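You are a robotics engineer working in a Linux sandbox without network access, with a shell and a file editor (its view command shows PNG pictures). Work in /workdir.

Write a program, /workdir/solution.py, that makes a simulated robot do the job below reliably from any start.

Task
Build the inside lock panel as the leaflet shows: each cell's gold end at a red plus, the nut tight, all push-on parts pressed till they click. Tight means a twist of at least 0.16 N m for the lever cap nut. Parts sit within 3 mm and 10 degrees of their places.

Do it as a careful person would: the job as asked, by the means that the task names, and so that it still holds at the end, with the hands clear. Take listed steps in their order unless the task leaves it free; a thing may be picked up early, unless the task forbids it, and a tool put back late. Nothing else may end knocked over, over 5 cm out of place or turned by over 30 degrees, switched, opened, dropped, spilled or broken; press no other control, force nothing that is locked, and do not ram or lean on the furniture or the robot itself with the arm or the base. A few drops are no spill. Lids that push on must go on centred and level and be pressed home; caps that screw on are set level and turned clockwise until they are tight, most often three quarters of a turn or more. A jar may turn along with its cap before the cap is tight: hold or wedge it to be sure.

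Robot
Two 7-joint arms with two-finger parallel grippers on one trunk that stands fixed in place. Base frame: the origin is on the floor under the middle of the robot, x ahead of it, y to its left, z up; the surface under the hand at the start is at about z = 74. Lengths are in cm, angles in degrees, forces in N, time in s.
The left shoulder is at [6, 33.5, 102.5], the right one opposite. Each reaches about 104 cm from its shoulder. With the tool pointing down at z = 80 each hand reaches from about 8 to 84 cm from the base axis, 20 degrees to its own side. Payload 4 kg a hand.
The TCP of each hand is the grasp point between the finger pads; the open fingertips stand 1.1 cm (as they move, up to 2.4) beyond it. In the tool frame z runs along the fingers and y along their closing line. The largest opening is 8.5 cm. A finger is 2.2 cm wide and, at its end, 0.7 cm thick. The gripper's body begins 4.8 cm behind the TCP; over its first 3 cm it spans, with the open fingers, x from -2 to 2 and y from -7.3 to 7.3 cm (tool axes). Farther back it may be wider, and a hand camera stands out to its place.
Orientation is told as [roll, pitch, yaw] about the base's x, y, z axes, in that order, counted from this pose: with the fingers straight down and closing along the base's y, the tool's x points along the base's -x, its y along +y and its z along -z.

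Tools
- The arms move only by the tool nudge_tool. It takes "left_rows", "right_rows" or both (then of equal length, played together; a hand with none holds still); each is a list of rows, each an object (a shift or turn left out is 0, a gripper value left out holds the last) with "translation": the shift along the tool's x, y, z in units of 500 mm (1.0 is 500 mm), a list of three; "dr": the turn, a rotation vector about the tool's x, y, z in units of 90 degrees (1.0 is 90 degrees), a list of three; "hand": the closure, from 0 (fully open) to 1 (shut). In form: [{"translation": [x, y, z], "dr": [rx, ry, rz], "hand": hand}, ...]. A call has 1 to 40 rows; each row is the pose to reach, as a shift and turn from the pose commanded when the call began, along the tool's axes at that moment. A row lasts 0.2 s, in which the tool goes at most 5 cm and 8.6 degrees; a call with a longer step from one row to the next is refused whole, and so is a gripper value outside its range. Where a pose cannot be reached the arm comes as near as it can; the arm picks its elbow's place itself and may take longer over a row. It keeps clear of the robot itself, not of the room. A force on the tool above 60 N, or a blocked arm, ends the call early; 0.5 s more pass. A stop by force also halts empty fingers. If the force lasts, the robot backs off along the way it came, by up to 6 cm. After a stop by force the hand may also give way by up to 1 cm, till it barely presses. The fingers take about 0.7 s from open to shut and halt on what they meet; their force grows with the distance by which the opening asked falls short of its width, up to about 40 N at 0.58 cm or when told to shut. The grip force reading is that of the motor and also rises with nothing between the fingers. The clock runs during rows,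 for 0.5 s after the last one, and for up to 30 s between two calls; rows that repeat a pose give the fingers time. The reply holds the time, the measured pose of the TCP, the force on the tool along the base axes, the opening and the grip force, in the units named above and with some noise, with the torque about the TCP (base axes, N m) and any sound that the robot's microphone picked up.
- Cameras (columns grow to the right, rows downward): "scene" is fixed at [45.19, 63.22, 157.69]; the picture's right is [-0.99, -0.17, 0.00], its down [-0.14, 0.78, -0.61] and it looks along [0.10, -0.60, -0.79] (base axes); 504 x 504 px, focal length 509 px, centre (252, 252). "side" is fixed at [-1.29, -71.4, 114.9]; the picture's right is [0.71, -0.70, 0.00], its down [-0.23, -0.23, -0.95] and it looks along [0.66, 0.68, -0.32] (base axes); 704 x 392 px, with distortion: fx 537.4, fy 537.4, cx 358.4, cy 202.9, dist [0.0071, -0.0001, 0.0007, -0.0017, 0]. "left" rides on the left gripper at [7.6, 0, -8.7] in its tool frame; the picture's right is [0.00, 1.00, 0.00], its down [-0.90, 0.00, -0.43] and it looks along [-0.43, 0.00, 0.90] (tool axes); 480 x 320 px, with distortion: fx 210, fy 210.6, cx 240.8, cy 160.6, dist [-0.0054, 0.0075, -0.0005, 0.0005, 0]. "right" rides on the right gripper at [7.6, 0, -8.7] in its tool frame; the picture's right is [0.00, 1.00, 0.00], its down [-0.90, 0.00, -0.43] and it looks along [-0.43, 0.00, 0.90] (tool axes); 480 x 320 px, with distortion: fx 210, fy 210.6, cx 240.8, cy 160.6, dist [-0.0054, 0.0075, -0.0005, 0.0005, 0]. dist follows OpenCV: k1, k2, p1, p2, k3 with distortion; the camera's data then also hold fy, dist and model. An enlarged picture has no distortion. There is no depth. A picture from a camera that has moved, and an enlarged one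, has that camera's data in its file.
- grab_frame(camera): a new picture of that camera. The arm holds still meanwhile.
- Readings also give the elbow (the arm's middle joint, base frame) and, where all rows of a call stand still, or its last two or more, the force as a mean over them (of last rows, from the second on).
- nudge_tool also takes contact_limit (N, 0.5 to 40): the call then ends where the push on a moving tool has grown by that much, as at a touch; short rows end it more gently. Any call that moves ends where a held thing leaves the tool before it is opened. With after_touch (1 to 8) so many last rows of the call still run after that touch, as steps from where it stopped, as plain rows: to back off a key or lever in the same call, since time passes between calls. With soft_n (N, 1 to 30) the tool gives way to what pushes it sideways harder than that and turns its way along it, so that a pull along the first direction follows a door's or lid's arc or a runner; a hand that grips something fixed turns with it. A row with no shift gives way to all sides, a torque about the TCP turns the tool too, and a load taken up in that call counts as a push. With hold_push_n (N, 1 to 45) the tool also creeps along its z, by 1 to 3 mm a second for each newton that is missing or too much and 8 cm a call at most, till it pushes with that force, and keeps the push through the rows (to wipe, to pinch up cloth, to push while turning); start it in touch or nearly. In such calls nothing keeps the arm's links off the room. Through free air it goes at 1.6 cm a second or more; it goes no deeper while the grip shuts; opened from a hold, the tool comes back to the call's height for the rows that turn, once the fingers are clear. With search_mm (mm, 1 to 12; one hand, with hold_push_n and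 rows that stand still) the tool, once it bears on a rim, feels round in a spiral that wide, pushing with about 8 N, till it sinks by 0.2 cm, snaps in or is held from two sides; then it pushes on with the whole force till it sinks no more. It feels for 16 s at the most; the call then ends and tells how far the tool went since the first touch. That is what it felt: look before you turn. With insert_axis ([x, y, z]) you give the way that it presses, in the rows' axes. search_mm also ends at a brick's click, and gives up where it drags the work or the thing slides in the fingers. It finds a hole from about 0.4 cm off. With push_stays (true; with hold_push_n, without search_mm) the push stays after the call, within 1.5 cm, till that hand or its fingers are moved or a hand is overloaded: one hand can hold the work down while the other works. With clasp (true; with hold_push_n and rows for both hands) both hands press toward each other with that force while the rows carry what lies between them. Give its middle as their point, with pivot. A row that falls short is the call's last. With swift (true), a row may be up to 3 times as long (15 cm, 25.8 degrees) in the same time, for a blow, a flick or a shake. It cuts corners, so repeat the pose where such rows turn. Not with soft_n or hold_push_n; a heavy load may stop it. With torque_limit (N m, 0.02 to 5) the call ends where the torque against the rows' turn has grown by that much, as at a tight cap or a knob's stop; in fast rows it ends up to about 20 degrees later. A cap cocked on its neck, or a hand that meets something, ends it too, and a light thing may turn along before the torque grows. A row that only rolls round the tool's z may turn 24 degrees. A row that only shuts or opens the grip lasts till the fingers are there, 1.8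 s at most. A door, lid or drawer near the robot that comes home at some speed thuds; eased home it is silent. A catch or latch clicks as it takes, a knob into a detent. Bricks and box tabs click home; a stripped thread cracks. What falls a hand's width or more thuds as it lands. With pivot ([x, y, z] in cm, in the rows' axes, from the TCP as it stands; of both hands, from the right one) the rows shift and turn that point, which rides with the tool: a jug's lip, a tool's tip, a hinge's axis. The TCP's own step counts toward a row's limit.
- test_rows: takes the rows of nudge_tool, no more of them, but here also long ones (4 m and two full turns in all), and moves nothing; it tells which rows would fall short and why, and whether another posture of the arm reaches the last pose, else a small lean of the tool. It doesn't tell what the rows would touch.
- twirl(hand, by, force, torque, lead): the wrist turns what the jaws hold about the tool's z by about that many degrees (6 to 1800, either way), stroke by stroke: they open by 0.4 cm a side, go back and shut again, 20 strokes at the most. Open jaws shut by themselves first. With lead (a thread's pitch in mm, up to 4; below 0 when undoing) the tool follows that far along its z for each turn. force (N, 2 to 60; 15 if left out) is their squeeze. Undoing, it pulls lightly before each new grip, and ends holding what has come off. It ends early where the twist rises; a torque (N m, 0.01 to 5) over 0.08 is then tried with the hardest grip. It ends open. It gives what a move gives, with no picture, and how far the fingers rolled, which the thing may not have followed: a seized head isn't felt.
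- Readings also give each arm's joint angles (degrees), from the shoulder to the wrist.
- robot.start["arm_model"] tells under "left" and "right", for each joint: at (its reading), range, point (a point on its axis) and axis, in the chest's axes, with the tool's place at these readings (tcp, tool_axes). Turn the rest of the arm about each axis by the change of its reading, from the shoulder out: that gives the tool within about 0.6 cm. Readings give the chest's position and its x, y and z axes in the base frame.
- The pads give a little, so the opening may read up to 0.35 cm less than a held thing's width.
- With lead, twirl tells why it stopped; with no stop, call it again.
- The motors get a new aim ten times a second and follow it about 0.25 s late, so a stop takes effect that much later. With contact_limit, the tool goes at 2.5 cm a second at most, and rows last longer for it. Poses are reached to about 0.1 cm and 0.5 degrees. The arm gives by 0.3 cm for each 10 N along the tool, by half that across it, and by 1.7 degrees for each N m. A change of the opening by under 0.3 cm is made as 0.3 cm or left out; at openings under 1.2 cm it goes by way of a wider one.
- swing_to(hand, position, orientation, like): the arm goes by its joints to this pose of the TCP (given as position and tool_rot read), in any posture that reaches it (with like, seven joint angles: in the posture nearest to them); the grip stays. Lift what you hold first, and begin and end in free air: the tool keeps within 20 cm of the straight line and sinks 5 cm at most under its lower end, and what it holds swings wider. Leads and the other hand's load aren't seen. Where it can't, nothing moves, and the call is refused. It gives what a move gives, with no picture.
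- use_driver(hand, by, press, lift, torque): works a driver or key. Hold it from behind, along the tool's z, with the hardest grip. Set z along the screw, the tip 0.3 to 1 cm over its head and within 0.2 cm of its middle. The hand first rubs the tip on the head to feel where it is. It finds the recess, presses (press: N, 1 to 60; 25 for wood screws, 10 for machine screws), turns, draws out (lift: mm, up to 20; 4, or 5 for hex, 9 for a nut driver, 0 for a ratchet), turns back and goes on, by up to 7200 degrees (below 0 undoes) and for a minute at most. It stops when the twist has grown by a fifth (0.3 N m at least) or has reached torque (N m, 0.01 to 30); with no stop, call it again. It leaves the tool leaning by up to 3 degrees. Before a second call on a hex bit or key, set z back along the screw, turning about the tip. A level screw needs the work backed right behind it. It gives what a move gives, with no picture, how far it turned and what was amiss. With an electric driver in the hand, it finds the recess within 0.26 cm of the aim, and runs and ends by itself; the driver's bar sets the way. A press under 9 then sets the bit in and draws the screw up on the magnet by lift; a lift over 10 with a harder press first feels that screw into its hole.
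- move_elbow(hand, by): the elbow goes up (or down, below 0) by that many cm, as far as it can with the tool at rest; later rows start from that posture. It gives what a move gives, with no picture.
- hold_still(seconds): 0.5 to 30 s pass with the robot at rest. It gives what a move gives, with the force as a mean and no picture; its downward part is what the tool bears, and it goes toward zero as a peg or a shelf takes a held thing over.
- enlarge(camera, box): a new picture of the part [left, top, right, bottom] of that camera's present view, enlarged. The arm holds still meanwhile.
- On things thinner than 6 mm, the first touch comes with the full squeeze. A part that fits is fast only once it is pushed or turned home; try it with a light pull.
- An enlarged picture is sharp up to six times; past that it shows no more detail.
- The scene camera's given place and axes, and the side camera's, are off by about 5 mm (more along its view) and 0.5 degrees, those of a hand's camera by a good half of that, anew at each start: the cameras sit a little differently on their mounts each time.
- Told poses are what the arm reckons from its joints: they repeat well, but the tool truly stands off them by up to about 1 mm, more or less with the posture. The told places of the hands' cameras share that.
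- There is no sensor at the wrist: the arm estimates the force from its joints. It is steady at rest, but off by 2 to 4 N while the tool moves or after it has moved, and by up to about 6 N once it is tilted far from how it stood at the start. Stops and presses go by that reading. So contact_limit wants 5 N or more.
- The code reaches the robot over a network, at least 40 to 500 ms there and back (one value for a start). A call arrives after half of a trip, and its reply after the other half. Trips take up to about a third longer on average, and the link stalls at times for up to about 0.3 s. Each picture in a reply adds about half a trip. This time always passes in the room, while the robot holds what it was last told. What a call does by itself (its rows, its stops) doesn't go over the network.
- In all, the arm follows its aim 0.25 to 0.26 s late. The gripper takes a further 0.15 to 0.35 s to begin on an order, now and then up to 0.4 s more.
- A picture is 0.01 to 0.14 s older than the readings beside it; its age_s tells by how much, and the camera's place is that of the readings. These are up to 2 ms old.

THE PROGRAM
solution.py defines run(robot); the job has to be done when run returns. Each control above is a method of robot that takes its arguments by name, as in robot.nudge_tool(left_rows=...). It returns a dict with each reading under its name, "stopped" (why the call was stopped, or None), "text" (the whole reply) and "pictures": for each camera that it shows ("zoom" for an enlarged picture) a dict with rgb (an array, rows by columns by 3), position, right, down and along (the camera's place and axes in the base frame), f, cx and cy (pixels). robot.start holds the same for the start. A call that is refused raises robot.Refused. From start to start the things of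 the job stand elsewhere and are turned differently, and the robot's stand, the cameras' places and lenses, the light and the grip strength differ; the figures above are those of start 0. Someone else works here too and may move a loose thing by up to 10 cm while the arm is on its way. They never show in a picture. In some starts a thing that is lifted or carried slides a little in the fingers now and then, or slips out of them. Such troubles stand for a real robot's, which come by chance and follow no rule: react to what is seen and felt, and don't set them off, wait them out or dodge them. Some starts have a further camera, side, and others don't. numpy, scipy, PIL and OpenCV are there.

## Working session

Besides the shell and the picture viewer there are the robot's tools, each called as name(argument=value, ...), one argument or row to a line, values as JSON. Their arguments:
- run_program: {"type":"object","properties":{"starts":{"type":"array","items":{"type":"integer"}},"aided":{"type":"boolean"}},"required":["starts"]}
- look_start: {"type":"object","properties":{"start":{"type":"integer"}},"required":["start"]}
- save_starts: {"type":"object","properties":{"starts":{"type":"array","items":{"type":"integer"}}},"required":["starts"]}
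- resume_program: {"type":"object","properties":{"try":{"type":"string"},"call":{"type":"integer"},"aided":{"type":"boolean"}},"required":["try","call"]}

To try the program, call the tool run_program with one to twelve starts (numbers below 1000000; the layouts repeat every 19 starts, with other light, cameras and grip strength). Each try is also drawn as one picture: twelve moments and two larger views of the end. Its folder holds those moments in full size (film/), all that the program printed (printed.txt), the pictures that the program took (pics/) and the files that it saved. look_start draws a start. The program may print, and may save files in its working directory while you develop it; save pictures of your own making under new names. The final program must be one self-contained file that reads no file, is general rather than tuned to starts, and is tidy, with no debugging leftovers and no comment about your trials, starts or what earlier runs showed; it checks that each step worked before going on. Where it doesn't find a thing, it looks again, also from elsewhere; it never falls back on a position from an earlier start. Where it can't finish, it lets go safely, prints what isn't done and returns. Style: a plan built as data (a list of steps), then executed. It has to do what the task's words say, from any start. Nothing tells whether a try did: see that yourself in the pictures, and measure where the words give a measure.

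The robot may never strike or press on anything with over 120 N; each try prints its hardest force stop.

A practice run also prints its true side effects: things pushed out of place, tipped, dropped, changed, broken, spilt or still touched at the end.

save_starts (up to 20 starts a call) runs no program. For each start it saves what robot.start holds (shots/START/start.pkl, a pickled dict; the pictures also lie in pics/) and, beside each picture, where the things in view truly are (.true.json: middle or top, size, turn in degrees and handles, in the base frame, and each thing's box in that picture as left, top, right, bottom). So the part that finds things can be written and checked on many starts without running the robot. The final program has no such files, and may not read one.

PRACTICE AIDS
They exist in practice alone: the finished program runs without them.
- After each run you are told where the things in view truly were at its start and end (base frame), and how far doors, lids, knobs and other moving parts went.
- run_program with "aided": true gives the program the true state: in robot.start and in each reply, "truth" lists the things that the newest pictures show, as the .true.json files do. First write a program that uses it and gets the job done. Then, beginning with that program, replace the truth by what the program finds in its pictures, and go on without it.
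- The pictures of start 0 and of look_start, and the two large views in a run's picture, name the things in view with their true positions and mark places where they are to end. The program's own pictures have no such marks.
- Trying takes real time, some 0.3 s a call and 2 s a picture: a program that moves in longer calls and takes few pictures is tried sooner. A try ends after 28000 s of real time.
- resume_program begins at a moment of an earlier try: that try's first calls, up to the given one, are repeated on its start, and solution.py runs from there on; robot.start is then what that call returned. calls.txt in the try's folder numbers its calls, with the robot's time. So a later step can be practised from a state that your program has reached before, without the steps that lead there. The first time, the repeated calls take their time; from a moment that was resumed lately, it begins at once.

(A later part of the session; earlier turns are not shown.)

```bash
cd /workdir && sed -n 420,830p solution.py
```

```text
def adjust(shape, views, arrange, spread, seeds=None):
    """The values v, each near 0 within its spread, for which the poses arrange(v, view) fit the pictures best."""
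    spread = np.asarray(spread, float)
    free, v = np.flatnonzero(spread), np.zeros(len(spread))
    for round_, reach in enumerate((6, 6, 4, 3, 2.5, 2.5)):
        normal_matrix = np.diag(1.0 / spread[free] ** 2)
        gradient = -v[free] / spread[free] ** 2
        for i, view in enumerate(views):
            now = arrange(v, view)
            near = seeds[i] if seeds and round_ == 0 else now
            points, found, normals, weight, offset = match_edges(shape, near, view, reach)
            base = view.project(apply(now, points))
            moved = [view.project(apply(arrange(v + 0.01 * np.eye(len(v))[k], view), points)) for k in free]
            J = np.stack([((m - base) * normals).sum(1) / 0.01 for m in moved], 1)
            weight = weight / (1.0 + (offset / (0.45 * reach)) ** 2) ** 2 / 4.0
            normal_matrix += J.T @ (J * weight[:, None])
            gradient += J.T @ (weight * ((found - base) * normals).sum(1))
        v[free] += np.linalg.solve(normal_matrix, gradient)
    return v


def refine(shape, T, views, spread, frame=None, seeds=None):
    """Fit the pose to the pictures' edges. `spread` is the doubt in the six freedoms of `frame`."""
    frame = shift(*T[:3, 3]) if frame is None else frame
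    local = inverse(frame) @ T
    return frame @ twist(adjust(shape, views, lambda v, _: frame @ twist(v) @ local, spread, seeds)) @ local


def calibrate(shape, T, views):
    """From views of a fixed thing: its pose, how the camera sits off its told place, and how well each view confirms that.

    A single view may mislead, so every three views make a proposal, and the one that most views confirm is refined.
    """
    def arrange(v, view):
        return view.pose @ inverse(view.told @ twist(v[6:])) @ T @ twist(v[:6])

    def fit(seeded):
        some, seeds = zip(*seeded)
        return adjust(shape, some, arrange, (1, 1, 1, 0.1, 0.1, 2) + (0.4,) * 6, seeds)

    def shares(v):
        return [agreement(shape, arrange(v, view), [view]) for view in views]

    guesses = [shift(z=z) @ about(T[:3, 3], turn(Z, yaw)) @ T for z in (-0.8, 0, 0.8) for yaw in (-2, 0, 2)]
    seeded = [(view, search(shape, guesses, view, 1.5)[0]) for view in views]
    v = max(map(fit, itertools.combinations(seeded, 3)), key=lambda v: sum(shares(v)))
    v = fit((view, arrange(v, view)) for view in views)
    return T @ twist(v[:6]), twist(v[6:]), shares(v)


def edge_maps(view, shrink):
    """Edge strength for twelve directions, in a shrunken picture."""
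    small = cv2.resize(view.soft, None, fx=1 / shrink, fy=1 / shrink, interpolation=cv2.INTER_AREA)
    gx, gy = cv2.Sobel(small, -1, 1, 0) / 8, cv2.Sobel(small, -1, 0, 1) / 8
    size = np.sqrt((gx ** 2 + gy ** 2).sum(2)) + 1e-6
    maps = []
    for a in (np.arange(12) * np.pi / 12).tolist():
        across = np.linalg.norm(gx * math.cos(a) + gy * math.sin(a), axis=2)
        maps.append((across / size) ** 6 * size / (size + 10.0))
    return np.array(maps)


def direction_bins(normals):
    return np.round(np.arctan2(normals[:, 1], normals[:, 0]) * 12 / np.pi).astype(int) % 12


def slid_sum(maps, uv, reach):
    """The sum of each map at its spot, for all shifts of the spots by up to reach = (columns, rows)."""
    size = 2 * np.asarray(reach) + 1
    total = np.zeros(size[::-1], np.float32)
    for values, corner in zip(maps, np.round(uv).astype(int) - reach):
        low, high = np.maximum(corner, 0), np.minimum(corner + size, values.shape[::-1])
        if np.all(high > low):
            (a, b), (c, d) = low - corner, high - corner
            total[b:d, a:c] += values[low[1]:high[1], low[0]:high[0]]
    return total


def search(shape, guesses, view, span, axes=(X, Y)):
    """Slide each guess by up to `span` along two axes; the poses, best first."""
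    maps = edge_maps(view, 2)
    r = int(np.ceil(span * view.scale(guesses[0][:3, 3]) / 2))
    results = []
    for T in guesses:
        points, uv, normals = edges_of(shape, T, view)
        if len(points) < 8:
            results.append((0.0, T))
            continue
        score = slid_sum([maps[b] for b in direction_bins(normals)], uv / 2 - 0.25, (r, r))
        row, col = np.unravel_index(score.argmax(), score.shape)
        middle = apply(T, points.mean(0))
        J = np.stack([view.project(middle + a * 0.1) - view.project(middle) for a in axes], 1) / 0.1
        step = np.linalg.solve(J, 2 * np.array([col - r, row - r])) @ np.array(axes)
        results.append((score.max() / (len(points) + 20), shift(*step) @ T))
    return [T for _, T in sorted(results, key=lambda result: -result[0])]


# ---------------------------------------------------------------- the arms

DOWN = turn(Y, 180)
EYE = np.array([7.6, 0.0, -8.7])
CAMERA = shift(*EYE) @ turn(Y, -25.5) @ turn(Z, 90)
SIGHT = turn(Y, -10)[:3, 2]
FULL_OPENING = 8.5


def tip_length(opening):
    """How far the fingertips stand beyond the TCP."""
    return float(np.interp(opening, (0, 1.5, 3, 4.5, 6, 7.25, 8.5), (2.39, 2.41, 2.34, 2.16, 1.88, 1.54, 1.09)))


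def finger_boxes(opening):
    """Boxes (low, high) in the tool frame that enclose the fingers and their links."""
    tip, gap = tip_length(opening), opening / 2
    right = [((-1.15, gap - 0.03, tip - 3.9), (1.15, gap + 0.8, tip + 0.05)),
             ((-0.85, gap + 0.6, tip - 3.9), (0.85, gap + 1.55, tip - 0.5)),
             ((-2.0, min(gap, 2.0), -9.0), (2.0, 7.3, tip - 3.6))]
    return right + [((lo[0], -hi[1], lo[2]), (hi[0], -lo[1], hi[2])) for lo, hi in right]


def hand_points(opening):
    """Points in the tool frame that fill the fingers, the camera and the wrist."""
    boxes = finger_boxes(opening) + [((2, -3, -14), (10.5, 3, -6.7)), ((-4.5, -4.5, -27), (4.5, 4.5, -9))]
    return np.vstack([lattice(low, high, min(np.subtract(high, low).min(), 4.5) / 1.5) for low, high in boxes])


def tool_pose(position, yaw, lean=(0.0, 0.0, 0.0)):
    return shift(*position) @ turn(lean, 1.0) @ turn(Z, yaw) @ DOWN


class Link:
    """The robot, and its newest readings."""

    def __init__(self, robot):
        self.robot, self.readings, self.clicked = robot, robot.start, False

    def call(self, control, **arguments):
        try:
            reply = getattr(self.robot, control)(**arguments)
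        except self.robot.Refused as refusal:
            raise Trouble(f"{control} was refused: {refusal}") from None
        if "time_s" in reply:
            self.readings = reply
        heard = " ".join(line for line in reply["text"].splitlines() if line.startswith("heard"))
        self.clicked |= "snap" in heard or "click" in heard
        return reply


class Arm:
    def __init__(self, link, name):
        self.link, self.name = link, name
        self.side = 1 if name == "left" else -1
        start = link.robot.start
        model = start["arm_model"][name]
        shoulder, elbow, wrist = (np.array(model["point"][i]) for i in (1, 3, 5))
        self.shoulder = np.array(start["chest position"]) + shoulder @ np.array(start["chest axes"])
        self.upper, self.fore = np.linalg.norm(elbow - shoulder), np.linalg.norm(wrist - elbow)
        self.hand = np.linalg.norm(model["tcp"] - wrist)
        self.rest = tool_pose((32, self.side * 52, 104), self.side * 110)
        self.mount, self.offset = np.eye(4), np.zeros(3)
        self.load = None

    def reading(self, what):
        return self.link.readings[f"{self.name}_{what}"]

    @property
    def pose(self):
        roll, pitch, yaw = self.reading("tool_rot")
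        return shift(*self.offset + self.reading("position")) @ turn(Z, yaw) @ turn(Y, pitch) @ turn(X, roll) @ DOWN

    @property
    def yaw(self):
        return heading((self.pose @ DOWN)[:3, 0])

    @property
    def opening(self):
        return self.reading("grip_width")

    def posture(self, T):
        """The spare reach at this pose, and the joint angles that take it with the elbow up."""
        z = T[:3, 2]
        line = T[:3, 3] - self.hand * z - self.shoulder
        span = np.linalg.norm(line)
        line /= span
        up = Z - line[2] * line
        ahead = min((span ** 2 + self.upper ** 2 - self.fore ** 2) / (2 * span), self.upper)
        upper = ahead * line + np.sqrt(self.upper ** 2 - ahead ** 2) * up / np.linalg.norm(up)
        fore = (span * line - upper) / self.fore
        hinge = np.array([-line[1], line[0], 0.0]) / np.hypot(line[0], line[1])
        lift = heading((upper[2], np.cross(Z, upper) @ hinge))
        swivel = heading((z @ np.cross(hinge, fore), z @ hinge))
        joints = (-self.side * heading(line), lift, 0.0, angle(upper, fore),
                  self.side * swivel, angle(fore, z), -self.side * heading(fore @ T[:3, :3]))
        return min(self.upper + self.fore - span, span - 27.0), joints

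    def arc(self, start, goal):
        """Poses on the way that the joints take from one pose to another."""
        for base, lift, _, elbow, swivel, bend, roll in np.linspace(self.posture(start)[1], self.posture(goal)[1], 25):
            yield (shift(*self.shoulder) @ turn(Z, -self.side * base) @ turn(Y, lift) @ shift(z=self.upper)
                   @ turn(Y, elbow) @ shift(z=self.fore) @ turn(Z, self.side * swivel) @ turn(Y, bend)
                   @ turn(Z, 180 + self.side * roll) @ shift(z=self.hand))

    def ease(self, T):
        """How well the arm can take this pose: above 0 it can, and 1 is at ease."""
        spare, (*_, swivel, bend, roll) = self.posture(T)
        off_trunk = apply(T, -self.hand * Z)[0] - 20.0
        return min((spare - 1.0) / 5.0, off_trunk / 6.0, (111.0 - bend) / 12.0, (bend - 15.0) / 15.0,
                   (160.0 - max(abs(swivel), abs(roll))) / 30.0, (30.0 + self.side * T[1, 3]) / 12.0, 1.0)

    def raised(self, T, height):
        """The pose lifted to at least this height, and drawn in where that is out of reach."""
        T = shift(z=max(0.0, height - T[2, 3])) @ T
        while self.posture(T)[0] < 0.8 and np.linalg.norm((T[:3, 3] - self.shoulder)[:2]) > 50:
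            T = shift(*0.3 * np.cross(self.outward(T[:3, 3]), Z)) @ T
        return T

    def outward(self, point):
        """The axis about which the tool leans to point away from the shoulder."""
        return turn(Z, heading(point - self.shoulder) - 90)[:3, 0]

    def viewpoints(self, target, span, yaws, lean=(0.0, 0.0, 0.0)):
        """Poses within reach from which the camera sees the target `span` away, the most upright first."""
        for extra in (0, 8, 16, 24, 32):
            for yaw in yaws:
                T = tool_pose((0, 0, 0), yaw, lean + extra * self.outward(target))
                T = shift(*(target - apply(T, EYE + span * SIGHT))) @ T
                if self.ease(T) > 0.15:
                    yield T

    def line(self, goal, step):
        """Poses on the straight way to the goal."""
        start = self.pose
        swing = rotvec(inverse(start) @ goal)
        n = max(1, int(np.ceil(max(distance(start, goal) / step, np.linalg.norm(swing) / 7.0))))
        return [shift(*t * (goal - start)[:3, 3]) @ start @ turn(swing, t) for t in np.arange(1, n + 1) / n]

    def rows(self, poses):
        steps = [inverse(self.pose) @ T for T in poses]
        return [{"translation": (S[:3, 3] / 50).tolist(), "dr": (rotvec(S) / 90).tolist()} for S in steps]

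    def nudge(self, rows, **options):
        return self.link.call("nudge_tool", **{f"{self.name}_rows": rows}, **options)

    def move(self, goal, step=3.5, **options):
        """Go straight to the goal; tells why the move was stopped, or None."""
        poses = self.line(goal, max(step, distance(self.pose, goal) / 38))
        return self.nudge(self.rows(poses + poses[-1:]), **options)["stopped"]

    def settle(self, goal):
        """Take up what is left of the way to the goal."""
        for _ in range(3):
            if distance(self.pose, goal) < 0.03 and turn_between(self.pose, goal) < 0.3:
                return
            if self.move(goal):
                raise Trouble("the hand was stopped on its way")

    def push(self, force, **options):
        return self.nudge([{}] * 6, hold_push_n=force, **options)

    def swing(self, goal, splits=2):
        """Go to the goal by the joints, in halves where the robot finds the whole way too curved."""
        orientation = Rotation.from_matrix((goal @ DOWN)[:3, :3]).as_euler("xyz", degrees=True)
        try:
            return self.link.call("swing_to", hand=self.name, position=(goal[:3, 3] - self.offset).tolist(),
                                  orientation=orientation.tolist(), like=list(map(float, self.posture(goal)[1])))["stopped"]
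        except Trouble:
            if not splits:
                raise
        way = list(self.arc(self.pose, goal))
        return self.swing(way[len(way) // 2], splits - 1) or self.swing(goal, splits - 1)

    def grip(self, opening):
        self.nudge([{"hand": float(np.clip(1 - opening / FULL_OPENING, 0, 1))}] * 2)

    def picture(self, box):
        picture = self.link.call("enlarge", camera=self.name, box=[int(v) for v in box])["pictures"]["zoom"]
        return View(picture, self.mount, [(self.pose, *b) for b in finger_boxes(self.opening)], self.offset)

    def look(self, points, margin=0.8):
        """An enlarged picture that shows these points with a margin round them."""
        full = self.link.robot.start["pictures"][self.name]
        local = apply(inverse(self.pose @ CAMERA), np.atleast_2d(points))
        uv = np.array([full["cx"], full["cy"]]) + full["f"] * local[:, :2] / np.maximum(local[:, 2:], 1.0)
        frame = np.array(full["rgb"].shape[1::-1], float)
        need = np.ptp(uv, axis=0) + 2 * margin * full["f"] / max(local[:, 2].min(), 1.0)
        size = frame * np.clip((need / frame).max(), 1 / 6, 1)
        corner = np.clip((uv.min(0) + uv.max(0) - size) / 2, 0, frame - size)
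        return self.picture(np.round([*corner, *(corner + size)]))


# ---------------------------------------------------------------- the table from above

# Log ratios (red to green, blue to green) of each colour, once the table's own colour is divided out.
HUES = {"green": (-0.7, -0.7), "orange": (0.7, -1.05), "gold": (0.5, -0.95), "brown": (0.65, -0.5),
        "red": (1.2, -0.25), "blue": (-0.22, 0.5)}
TABLE_TINT = np.exp((-0.16, 0.0, 0.11))
CHART_HEIGHT = 0.7


def likeness(colour, relative):
    """How far colours relative to the table's are the named one, from 0 to 1; "other" is all that is not table."""
    red, green, blue = np.moveaxis(np.log((relative + 0.04) / 1.04), -1, 0)
    if colour == "dark":
        return np.clip((-0.15 - blue) / 0.5, 0, 1)
    if colour == "table":
        return 1 - likeness("other", relative)
    if colour == "other":
        off = np.maximum(np.hypot(red - green, blue - green) / 0.2, np.maximum(red / 0.45, -green / 1.1))
        return np.clip(3 * off - 1.3, 0, 1)
    a, b = np.array(HUES[colour]) / np.dot(HUES[colour], HUES[colour])
    along, across = a * (red - green) + b * (blue - green), a * (blue - green) - b * (red - green)
    return np.clip((along - 1.5 * np.abs(across) - 0.2) / 0.3, 0, 1)


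def colours_agree(kind, T, view):
    """The least share of any colour's probes that show it."""
    shares = [1.0]
    for colour, points in kind.probes.items():
        points = apply(T, points)
        points = points[view.shows(points)]
        if len(points):
            seen = view.colours(view.project(points)[None])
            seen[..., 0] *= np.where(seen[..., 0] > 250, 1.3, 1.0)  # An overexposed red is brighter than it reads.
            shares.append(likeness(colour, seen / (TABLE_TINT * view.table_colour[1])).mean())
    return min(shares)


def measure(kind, T, view, span=0.8):
    """The pose of a thing that lies near T, and how well the picture confirms it."""
    middle = apply(T, kind.shape.middle)
    yaws = np.arange(-4, 5) * 10 / kind.shape.size if kind.period else [0]
    T = search(kind.shape, [about(middle, turn(Z, yaw)) @ T for yaw in yaws], view, span)[0]
    T = refine(kind.shape, T, [view], (0.3, 0.3, 0, 0, 0, 4 if kind.period else 0))
    return T, agreement(kind.shape, T, [view]) * (colours_agree(kind, T, view) > 0.3)


def recognise(kind, view, spot):
    """The best pose for a thing of this kind near a spot on the table, and how well the picture confirms it."""
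    guesses = search(kind.shape, [shift(*spot) @ T for T in kind.looks()], view, 2.0)
    return max((measure(kind, T, view) for T in guesses[:6]), key=lambda result: result[1])


def triangulate(kind, T, views):
    """From two views, the pose of a thing that may lie on or against another, and how well they confirm it."""
    middle = apply(T, kind.shape.middle)
    fits = [[measure(kind, about(middle, turn(Z, yaw)) @ T, view) for view in views] for yaw in (0, 180)]
    seeds, _ = zip(*max(fits, key=lambda fit: sum(share for _, share in fit)))
    spin = 4 if kind.period else 0
    level = refine(kind.shape, seeds[0], views, (0.3, 0.3, 0, 0, 0, spin), seeds=seeds)
    frame = shift(*middle) @ turn(Z, heading(seeds[0][:3, 0]))
    free = refine(kind.shape, seeds[0], views, (0.5, 0.5, 0.6, 0, 8 * (kind is CELL), spin), frame, seeds)
    rise = apply(free, kind.shape.middle)[2] - middle[2]
    gain = agreement(kind.shape, free, views) - agreement(kind.shape, level, views)
    least_rise, least_gain = (0.17, 0.0) if kind is CELL else (0.35, 0.25)
    T = free if rise > least_rise and gain > least_gain else level
    return T, min(measure(kind, T, view)[1] for view in views)


def locate(kind, spot, eye, views, table):
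    """The pose of a thing on the panel that was seen at a spot from an eye, and how well two more views confirm it."""
    shape, (first, second) = kind.shape, views

    def credit(T):
        return table.bears(shape, T) * math.prod(0.2 + colours_agree(kind, T, view) for view in views)

    def deepen(T):
        T, _ = measure(kind, T, first, 0.3)
        sight = first.eye - apply(T, shape.middle)
        depths = [shift(*sight * rise / sight[2]) @ T for rise in np.arange(-2.5, 2.6, 0.12)]
        T = max(depths, key=lambda T: agreement(shape, T, [second]) * credit(T))
        for _ in range(2):
            T = refine(shape, T, views, (0.5, 0.5, 0.6, 10, 10, 6 if kind.period else 0), shift(*apply(T, shape.middle)))
        return T

    places = [shift(*spot + rise * (eye - spot) / (eye - spot)[2]) for rise in (-2, -0.7, 0.6, 2)]
    slants = [turn(turn(Z, yaw)[:3, 0], 28) for yaw in range(0, 360, 60)]
    options = []
    for leans, trust in (([np.eye(4)], 1.0), (slants, 0.85)):
        guesses = [place @ lean @ T for place in places for lean in leans for T in kind.looks(None)]
        poses = map(deepen, search(shape, guesses, first, 0.6 if kind is CELL else 2.0)[:16])
        options += [(trust * credit(T) * evidence(kind, T, views), T) for T in poses]
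    _, T = max(options, key=lambda option: option[0])
    return T, (credit(T) > 0.2) * agreement(shape, T, views)


def evidence(kind, T, views):
    """How much the pictures speak for a thing of this kind in this pose, to set against other kinds."""
    return sum(float(np.sum(confirmed(kind.shape, measure(kind, T, view)[0], [view]) - 0.35)) for view in views)


def likeliest(found, views, part):
    """Of several kinds with their poses, the one that the pictures speak for, the part upright in case of doubt."""
    return max(found, key=lambda option: evidence(*option, views) + 5 * (option[0] is part), default=None)


def disc(radius):
    return cv2.getStructuringElement(cv2.MORPH_ELLIPSE, (2 * round(radius) + 1,) * 2)


class Chart:
    """A plan view round a frame on the table, in colours relative to the table's own."""

    def __init__(self, frame, half_size, scale):
        self.frame, self.scale = frame, scale
        self.half = np.array(half_size) * scale
        self.x, self.y = np.meshgrid(np.arange(-self.half[0], self.half[0] + 1) / scale,
                                     np.arange(self.half[1], -self.half[1] - 1, -1) / scale)
        self.colour = np.ones(self.x.shape + (3,), np.float32)
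        self.slant = np.full(self.x.shape, np.inf)
```

```bash
cd /workdir && sed -n 830,1210p solution.py
```

```text
    def view(self):
        x, y, z = self.frame[:3, :3].T
        return View(dict(position=self.frame[:3, 3] + 1000 * z, right=x, down=-y, along=-z, f=1000 * self.scale,
                         cx=self.half[0] + 0.5, cy=self.half[1] + 0.5, rgb=160 * np.minimum(self.colour, 2)), np.eye(4))

    def pixels(self, points):
        return self.half + apply(inverse(self.frame), points)[..., :2] * (self.scale, -self.scale)

    def at(self, values, points):
        col, row = np.clip(np.round(self.pixels(points)).astype(int), 0, 2 * self.half).T
        return values[row, col]

    def near(self, point, radius):
        x, y, _ = apply(inverse(self.frame), point)
        return np.hypot(self.x - x, self.y - y) < radius

    def footprint(self, shape, T, margin):
        mask = np.zeros(self.x.shape, np.uint8)
        for solid in shape.solids or shape.marks:
            cv2.fillConvexPoly(mask, cv2.convexHull(np.round(self.pixels(apply(T, solid))).astype(np.int32)), 1)
        return cv2.dilate(mask, disc(margin * self.scale)) > 0

    def add(self, view, fresh=False):
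        """Draw in what this view shows more from above than earlier ones; a fresh one prevails anyhow."""
        points = apply(self.frame, np.stack([self.x, self.y, np.full_like(self.x, CHART_HEIGHT)], -1))
        slant = np.linalg.norm((points - view.eye)[..., :2], axis=-1) / (view.eye[2] - points[..., 2])
        use = (slant < np.maximum(self.slant, 0.6 * fresh)) & (slant < 1.3)
        use[use] = view.shows(points[use])
        colours = view.colours(view.project(points)) / view.table_colour
        bare = (use & (likeness("other", colours) < 1)).astype(np.float32)[..., None]
        shade, share = (cv2.blur(v, (8 * self.scale + 1,) * 2) + 0.03 for v in (colours * bare, bare.repeat(3, 2)))
        self.colour[use], self.slant[use] = (colours * share / shade)[use], slant[use]

    def newcomer(self, earlier, size):
        """The middle of a thing of this size that an earlier chart doesn't show, or None."""
        old, new = (np.log(cv2.blur(chart.colour, (3, 3)) + 0.15) for chart in (earlier, self))
        changed = np.maximum(new - cv2.dilate(old, disc(2)), cv2.erode(old, disc(2)) - new).max(2) > 0.15
        changed &= (self.slant < np.inf) & (earlier.slant < np.inf)
        changed = cv2.morphologyEx(changed.astype(np.float32), cv2.MORPH_OPEN, np.ones((3, 3)))
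        area = cv2.filter2D(changed, -1, disc(0.6 * size * self.scale).astype(np.float32), borderType=cv2.BORDER_CONSTANT)
        if area.max() < 0.8 * self.scale ** 2:
            return None
        spot = np.unravel_index(area.argmax(), area.shape)
        patch = (changed > 0) & (np.hypot(self.x - self.x[spot], self.y - self.y[spot]) < 0.8 * size)
        return apply(self.frame, (self.x[patch].mean(), self.y[patch].mean(), CHART_HEIGHT))

    def best_match(self, kind, likely):
        """The score and the pose of the best match for a thing of this kind, with each place weighted as likely."""
        view = self.view()
        edges = [cv2.GaussianBlur(m, (0, 0), 0.8) for m in edge_maps(view, 1)]
        clues = {colour: cv2.blur(likeness(colour, self.colour).astype(np.float32), (3, 3)) for colour in kind.probes}
        poses = [self.frame @ T for T in kind.looks()]
        best, which = np.zeros(self.x.shape, np.float32), np.zeros(self.x.shape, int)
        for i, T in enumerate(poses):
            _, uv, normals = edges_of(kind.shape, T, view)
            score = slid_sum([edges[b] for b in direction_bins(normals)], uv, self.half) / len(uv)
            for colour, points in kind.probes.items():
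                score *= 0.1 + slid_sum([clues[colour]] * len(points), view.project(apply(T, points)), self.half) / len(points)
            which[score > best] = i
            best = np.maximum(best, score)
        best *= likely
        spot = np.unravel_index(best.argmax(), best.shape)
        return best[spot], shift(*self.frame[:3, :3] @ (self.x[spot], self.y[spot], 0.0)) @ poses[which[spot]]


class Table(Chart):
    """The chart round the panel, and how high things stand on it."""

    def __init__(self, panel):
        super().__init__(shift(*panel[:3, 3]), (32, 66), 8)
        self.level = panel[2, 3]
        self.fixed = np.zeros(self.x.shape, np.float32)
        for low, high in PANEL_BLOCKS:
            self.fixed[self.footprint(Shape([lattice(low, high, 50)]), panel, 0)] = high[2]
        self.relief = np.zeros(self.x.shape, np.float32)
        for face in PANEL_RELIEF:
            self.build_up(Shape(marks=[face]), panel)
        self.open = self.fixed == 0
        self.others = self.things()
        self.raise_walls(0.0)

    def build_up(self, shape, T):
        """Add a thing to the relief of the panel as it stands now."""
        top = apply(T, shape.corners)[:, 2].max() - self.level
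        self.relief = np.maximum(self.relief, top * self.footprint(shape, T, 0))

    def raise_walls(self, tall):
        self.heights = np.maximum(self.fixed, tall)
        self.headroom = cv2.dilate(np.maximum(self.heights, LOOSE_HEIGHT), disc(2 * self.scale)) + 1.5

    def things(self):
        """Where the colour is not the table's, or an edge shows."""
        light = np.log(self.colour.mean(2) + 0.04)
        return (likeness("other", self.colour) > 0.5) | (cv2.morphologyEx(light, cv2.MORPH_GRADIENT, disc(1)) > 0.12)

    def news(self):
        """How much shows round each place that is not one of the other things known to lie there."""
        return cv2.blur((self.things() & self.open & ~self.others).astype(np.float32), (self.scale + 3,) * 2)

    def find_borders(self):
        """Tell the wide stretches that are not table: the floor in front, and the tall things at the back."""
        things = (self.things() & (self.fixed == 0)).astype(np.uint8)
        wide = cv2.morphologyEx(cv2.morphologyEx(things, cv2.MORPH_CLOSE, disc(3)), cv2.MORPH_OPEN, disc(4.5 * self.scale))
        front = self.x[0, (things.mean(0) > 0.45) & (self.x[0] < -10)].max(initial=-22)
        self.open = (wide == 0) & (self.fixed == 0) & (np.abs(self.y) < 63) & (self.x > front) & (self.x < 28)
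        wide |= cv2.dilate(wide, disc(2 * self.scale)) & things
        back = cv2.dilate(wide * ((self.x > 12) & (np.abs(self.y) < 62)) | (self.x > 28), disc(0.6 * self.scale))
        self.raise_walls(np.minimum(3.0 * cv2.distanceTransform(back, cv2.DIST_L2, 5) / self.scale, 27))

    def on_panel(self, kind, T):
        return bool(self.at(self.fixed, apply(T, kind.shape.middle)))

    def bears(self, shape, T):
        """Whether a thing in this pose could rest on the panel, neither sunk into it nor floating."""
        corners = apply(T, shape.corners)
        heights, under = corners[:, 2] - self.level, self.at(self.relief, np.vstack([corners, corners.mean(0)]))
        return np.mean(heights < under[:-1] - 0.7) < 0.15 and heights.min() < under.max() + 1.3

    def erase(self, kind, T):
        self.colour[self.footprint(kind.shape, T, 0.5)] = 1.0

    def clears(self, points, poses):
        """Whether these points of a hand pass well over everything in each of the poses."""
        points = np.vstack([apply(T, points) for T in poses])
        return bool(np.all(points[:, 2] - self.level > self.at(self.headroom, points)))

    def room(self, bare):
        return cv2.distanceTransform(bare.astype(np.uint8), cv2.DIST_L2, 5) / self.scale

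    def free_spots(self, radius):
        """A few places near the panel with this much bare table round them."""
        room = self.room(self.open & ~self.things())
        worth = np.where(room > radius, 4 * np.minimum(room, radius + 5) - np.hypot(self.x + 8, self.y), -np.inf)
        spots = []
        while len(spots) < 7 and worth.max() > -np.inf:
            spot = np.unravel_index(worth.argmax(), worth.shape)
            spots.append(self.frame @ shift(self.x[spot], self.y[spot]))
            worth[self.near(spots[-1][:3, 3], 9)] = -np.inf
        return spots


# ---------------------------------------------------------------- choosing holds

STOP_COST = 2.0


@dataclass(eq=False)
class Hold:
    """A way to hold a part: the tool's pose in the part's frame, the width between the fingers, and whether it fits so."""
    tool: np.ndarray
    width: float
    fits: bool

    def __post_init__(self):
        self.tool = self.tool @ DOWN @ shift(z=-tip_length(self.width))
        self.opening = min(self.width + 1.1, FULL_OPENING)
        self.points = np.vstack([hand_points(self.opening), lattice((-1.1, 0, 0), (1.1, 0, tip_length(self.width)), 3)])


@dataclass(eq=False)
class Load:
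    """A part in a hand, with its pose in the tool frame, and whether it is held fast by its seat too."""
    kind: Kind
    hold: Hold
    pose: np.ndarray
    fast: bool = False


def holds_of(kind):
    holds = []
    if kind.grip:
        width, tips, across = kind.grip
        holds = [Hold(shift(z=tips) @ turn(Z, across + flip), width, True) for flip in (0, 180)]
    # Tilted fingers reach farther, and can roll a part over. They take a low part with their lower corner.
    tilts, corner = (0, 15, 25, 35), 0.7
    if len(kind.rests) > 1 or kind.tipped is not None:
        tilts, corner = (0, 15, 35, 55), 0.0 if kind.shape.size > 3 else 0.4
    for rest, sides in kind.rests:
        for (across, width, *aside), flip, tilt in itertools.product(sides, (0, 180), np.union1d(tilts, np.negative(tilts))):
            tips = turn(Z, across) @ shift(*aside, z=0.2 + (1.1 - corner) * abs(math.sin(math.radians(tilt))))
            tool = tips @ turn(Z, flip) @ turn(Y, tilt) @ shift(x=-corner * np.sign(tilt))
            holds.append(Hold(inverse(rest) @ tool, width, False))
    return holds


class Route:
    """Chooses the arm and the hold for a part, and where to set it down if no hold takes it straight to its seat."""

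    def __init__(self, table, arms, kind, T, failed):
        self.table, self.kind, self.start, self.failed = table, kind, T, failed
        self.options = list(itertools.product(arms, holds_of(kind)))
        top = apply(T, kind.shape.corners)[:, 2].max() - table.level
        others = table.things() & table.open & ~table.footprint(kind.shape, T, max(0.55, 0.3 * top))
        self.crowding = np.clip(1 - table.room(~others) / 0.8, 0, 1)

    def reach_cost(self, arm, T):
        tilt = angle(T[:3, 2], -Z)
        ease = min(arm.ease(T), arm.ease(shift(z=8) @ T)) if tilt < 62 else 0
        if ease <= 0:
            return np.inf
        tries = sum(a is arm and distance(T, P) < 12 and turn_between(T, P) < 20 for a, P in self.failed)
        return 2 * (1 - ease) ** 2 + tilt / 50 + abs(arm.posture(T)[1][6]) / 600 + 1.5 * tries

    def cost(self, arm, hold, T):
        cost = self.reach_cost(arm, T @ hold.tool)
        if cost == np.inf:
            return cost
        points = apply(T @ hold.tool, hold.points)
        height = points[:, 2] - self.table.level
        ground = self.table.heights
        if self.table.on_panel(self.kind, T):
            ground, cost = self.table.relief, cost + angle((T @ hold.tool)[:3, 2], -Z) / 10
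        depth = (self.table.at(ground, points) - height).max()
        if height.min() < -0.05 or depth > 1.5:
            return np.inf
        crowding = self.table.at(self.crowding, points[height < LOOSE_HEIGHT])
        return cost + 10 * max(depth, 0) + 3 * crowding.max(initial=0) + 0.02 * crowding.sum()

    def costs(self, T):
        """For each option, its least cost with the part lying at T, and the twin of T that has it."""
        twins = self.kind.twins(T)
        table = np.array([[self.cost(arm, hold, P) for P in twins] for arm, hold in self.options])
        return table.min(1), [twins[i] for i in table.argmin(1)]

    def places(self, margin, poses):
        """These poses, at each of a few free spots on the table."""
        return [spot @ T for spot in self.table.free_spots(self.kind.shape.size / 2 + margin) for T in poses]

    def last_leg(self, arm, hold, seat, ends):
        """The cost of ending with this hold, and where: at the seat, or for a fallen part tipped over at one of the ends."""
        if self.kind.tipped is None:
            return self.reach_cost(arm, seat @ hold.tool) if hold.fits else np.inf, seat
        drop = max(0.0, 0.1 - apply(self.kind.tipped @ hold.tool, hold.points)[:, 2].min())
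        ends = [shift(z=drop) @ T for T in ends if drop < 0.6]
        return min(((self.cost(arm, hold, T) + 2 * drop, T) for T in ends), key=lambda end: end[0], default=(np.inf, None))

    def first_leg(self, seat):
        """The arm, the hold, the part's pose for that hold, where to take it, and whether this leg is the last."""
        here, twins = self.costs(self.start)
        ends = [] if self.kind.tipped is None else self.places(3, [turn(Z, yaw) @ self.kind.tipped for yaw in range(0, 360, 30)])
        final, ends = zip(*(self.last_leg(arm, hold, seat, ends) for arm, hold in self.options))
        value, targets = np.array(final), ends
        if (here + final).min() > here.min() + STOP_COST:
            stops = [self.costs(T) for T in self.places(2, self.kind.ways_to_lie(30))]
            there = np.array([costs for costs, _ in stops]).reshape(-1, len(final))
            for _ in range(3 * bool(stops)):
                via = there + (there + value).min(1, keepdims=True) + STOP_COST
                value = np.minimum(final, via.min(0))
                targets = [ends[i] if final[i] <= value[i] else stops[k][1][i] for i, k in enumerate(via.argmin(0))]
        best = int((here + value).argmin())
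        if here[best] + value[best] == np.inf:
            raise Trouble(f"no hand can take the {self.kind.name} where it lies")
        return *self.options[best], twins[best], targets[best], final[best] <= value[best]

    def way_down(self, arm, hold):
        """The best pose in which to leave the held part on the table."""
        poses = self.places(3, self.kind.ways_to_lie(30))
        costs = [self.cost(arm, hold, T) for T in poses]
        if min(costs, default=np.inf) == np.inf:
            raise Trouble(f"there is no room to put the {self.kind.name} down")
        return poses[int(np.argmin(costs))]


# ---------------------------------------------------------------- moving about and finding things

class Bench:
    """The arms, and what they have seen of the table."""

    def __init__(self, robot):
        self.link = Link(robot)
        self.arms = [Arm(self.link, "right"), Arm(self.link, "left")]
        self.panel = self.shell = shift(54, 0, TABLE_HEIGHT)
        self.table = Table(self.panel)
        self.polarity, self.aim = [], None

    def travel(self, arm, goal):
        """Go to the goal by the lowest way that clears everything, with the other arm out of the way."""
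        self.aim = arm, goal
        for other in self.arms:
            if other is not arm and distance(other.pose, other.rest) > 2:
                self.cross(other, other.rest)
        self.cross(arm, goal)

    def cross(self, arm, goal):
        points = hand_points(arm.opening)
        if arm.load:
            points = np.vstack([points, apply(arm.load.pose, lattice(*arm.load.kind.shape.box, 2))])
        for height in self.table.level + np.arange(6, 40, 2):
            start, end = arm.raised(arm.pose, height), arm.raised(goal, height)
            if self.table.clears(points, arm.arc(start, end)):
                break
        stopped = distance(arm.pose, start) > 0.1 and arm.move(start, 2.5)
        stopped = stopped or arm.swing(end)
        stopped = stopped or distance(end, goal) > 0.1 and arm.move(goal, 2.0, contact_limit=12)
        if stopped:
            raise Trouble(f"the {arm.name} hand was stopped on its way: {stopped}")

    def nearer_arm(self, point):
        return self.arms[bool(point[1] > self.panel[1, 3])]

    def hover(self, arm, target, span, yaws=None, lean=(0.0, 0.0, 0.0)):
        """Bring the arm's camera `span` from the target; False if no pose for that is free and within reach."""
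        if yaws is None:
            yaws = sorted(range(0, 360, 30), key=lambda yaw: abs(wrap(yaw - arm.yaw)))
        for T in arm.viewpoints(target, span, yaws, lean):
            if self.table.clears(hand_points(arm.opening), [T]):
                self.travel(arm, T)
                return True
        return False

    def read_polarity(self, panel, view):
        """On which side of each slot its red plus is."""
        chart = Chart(panel @ shift(y=np.mean(SLOTS), z=SIGN_Z - CHART_HEIGHT), (3, 5), 12)
        chart.add(view)
        _, _, sizes, middles = cv2.connectedComponentsWithStats((likeness("red", chart.colour) > 0.5).astype(np.uint8))
        signs = [(row, col) for (col, row), size in zip(middles[1:], sizes[1:, 4]) if size > 0.2 * chart.scale ** 2]
        return [1 if col > chart.half[0] else -1 for _, col in sorted(signs, reverse=True)]

    def find_panel(self):
        """Find the board, and by the plus signs which end has the cell bay."""
        chart = Chart(self.panel, (32, 40), 4)
        for arm in self.arms:
            for y in (-18, 2):
                if self.hover(arm, apply(self.panel, (0, arm.side * y, 0)), 44, [arm.side * 90]):
                    chart.add(arm.picture([30, 0, 450, 280]))
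            _, board = chart.best_match(BOARD, chart.slant < np.inf)
            for panel in sorted(BOARD.twins(board), key=lambda T: -T[1, 1]):
                self.table = Table(panel)
                bay = apply(panel, (0, BAY, 3))
                if self.hover(arm, bay, 24, [arm.side * yaw for yaw in (90, 75, 105)]):
                    self.polarity = self.read_polarity(panel, arm.look(bay, 7))
                    if len(self.polarity) == len(SLOTS):
                        self.panel = panel
                        return
        raise Trouble("the panel was not found")

    def calibrate(self, arm):
        """Look at the panel from several sides; gives its pose as this arm has it, and sets the camera's mount."""
        for y in (9, 7.5, 10.5):
            views = []
            for end, yaw, lean in ((-1, 90, 0), (1, 90, 22), (1, 180, 0), (-1, 180, -22), (-1, 270, 0), (1, 270, 22)):
                target = apply(self.panel, (0, end * y, 3))
                yaws = [arm.side * (yaw + k) for k in (0, -15, 15)]
                if self.hover(arm, target, 24, yaws, np.cross(Z, arm.outward(target)) * lean * arm.side):
                    views.append(arm.look(apply(self.panel, rectangle(4, 7, 3, y=end * y)), 0.2))
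            if len(views) >= 4:
                panel, mount, shares = calibrate(panel_shape(self.polarity), self.panel, views)
                if sorted(shares)[1] > 0.55:
                    arm.mount = mount
                    return panel
        raise Trouble(f"the {arm.name} camera did not see the panel well enough")

    def survey(self, arm):
        """Chart this arm's half of the table."""
        for x, y in ((-11, 50), (-11, 30), (-11, 10), (11, 10), (11, 30), (11, 50)):
            if self.hover(arm, apply(self.table.frame, (x, arm.side * y, 0)), 38, [arm.side * 90]):
                self.table.add(arm.picture([100, 0, 380, 187]), fresh=True)

    def prepare(self):
        right, left = self.arms
        for arm in self.arms:
            arm.move(arm.raised(arm.pose, TABLE_HEIGHT + 30))
        self.find_panel()
        self.panel = self.shell = self.calibrate(right)
        self.table = Table(self.panel)
        self.survey(right)
        left.offset = (self.panel - self.calibrate(left))[:3, 3]
        self.survey(left)
        self.table.find_borders()

    def look_round(self, point):
        """Chart anew what lies round this point."""
        spot = np.array([point[0], point[1], self.table.level])
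        for arm in sorted(self.arms, key=lambda arm: arm is not self.nearer_arm(spot)):
            if self.hover(arm, spot, 34):
                self.table.add(arm.look(spot, 16), fresh=True)
                return

    def step_aside(self, arm, way):
        """Move the hand for a second view, along this way if it can; tells whether it has."""
```

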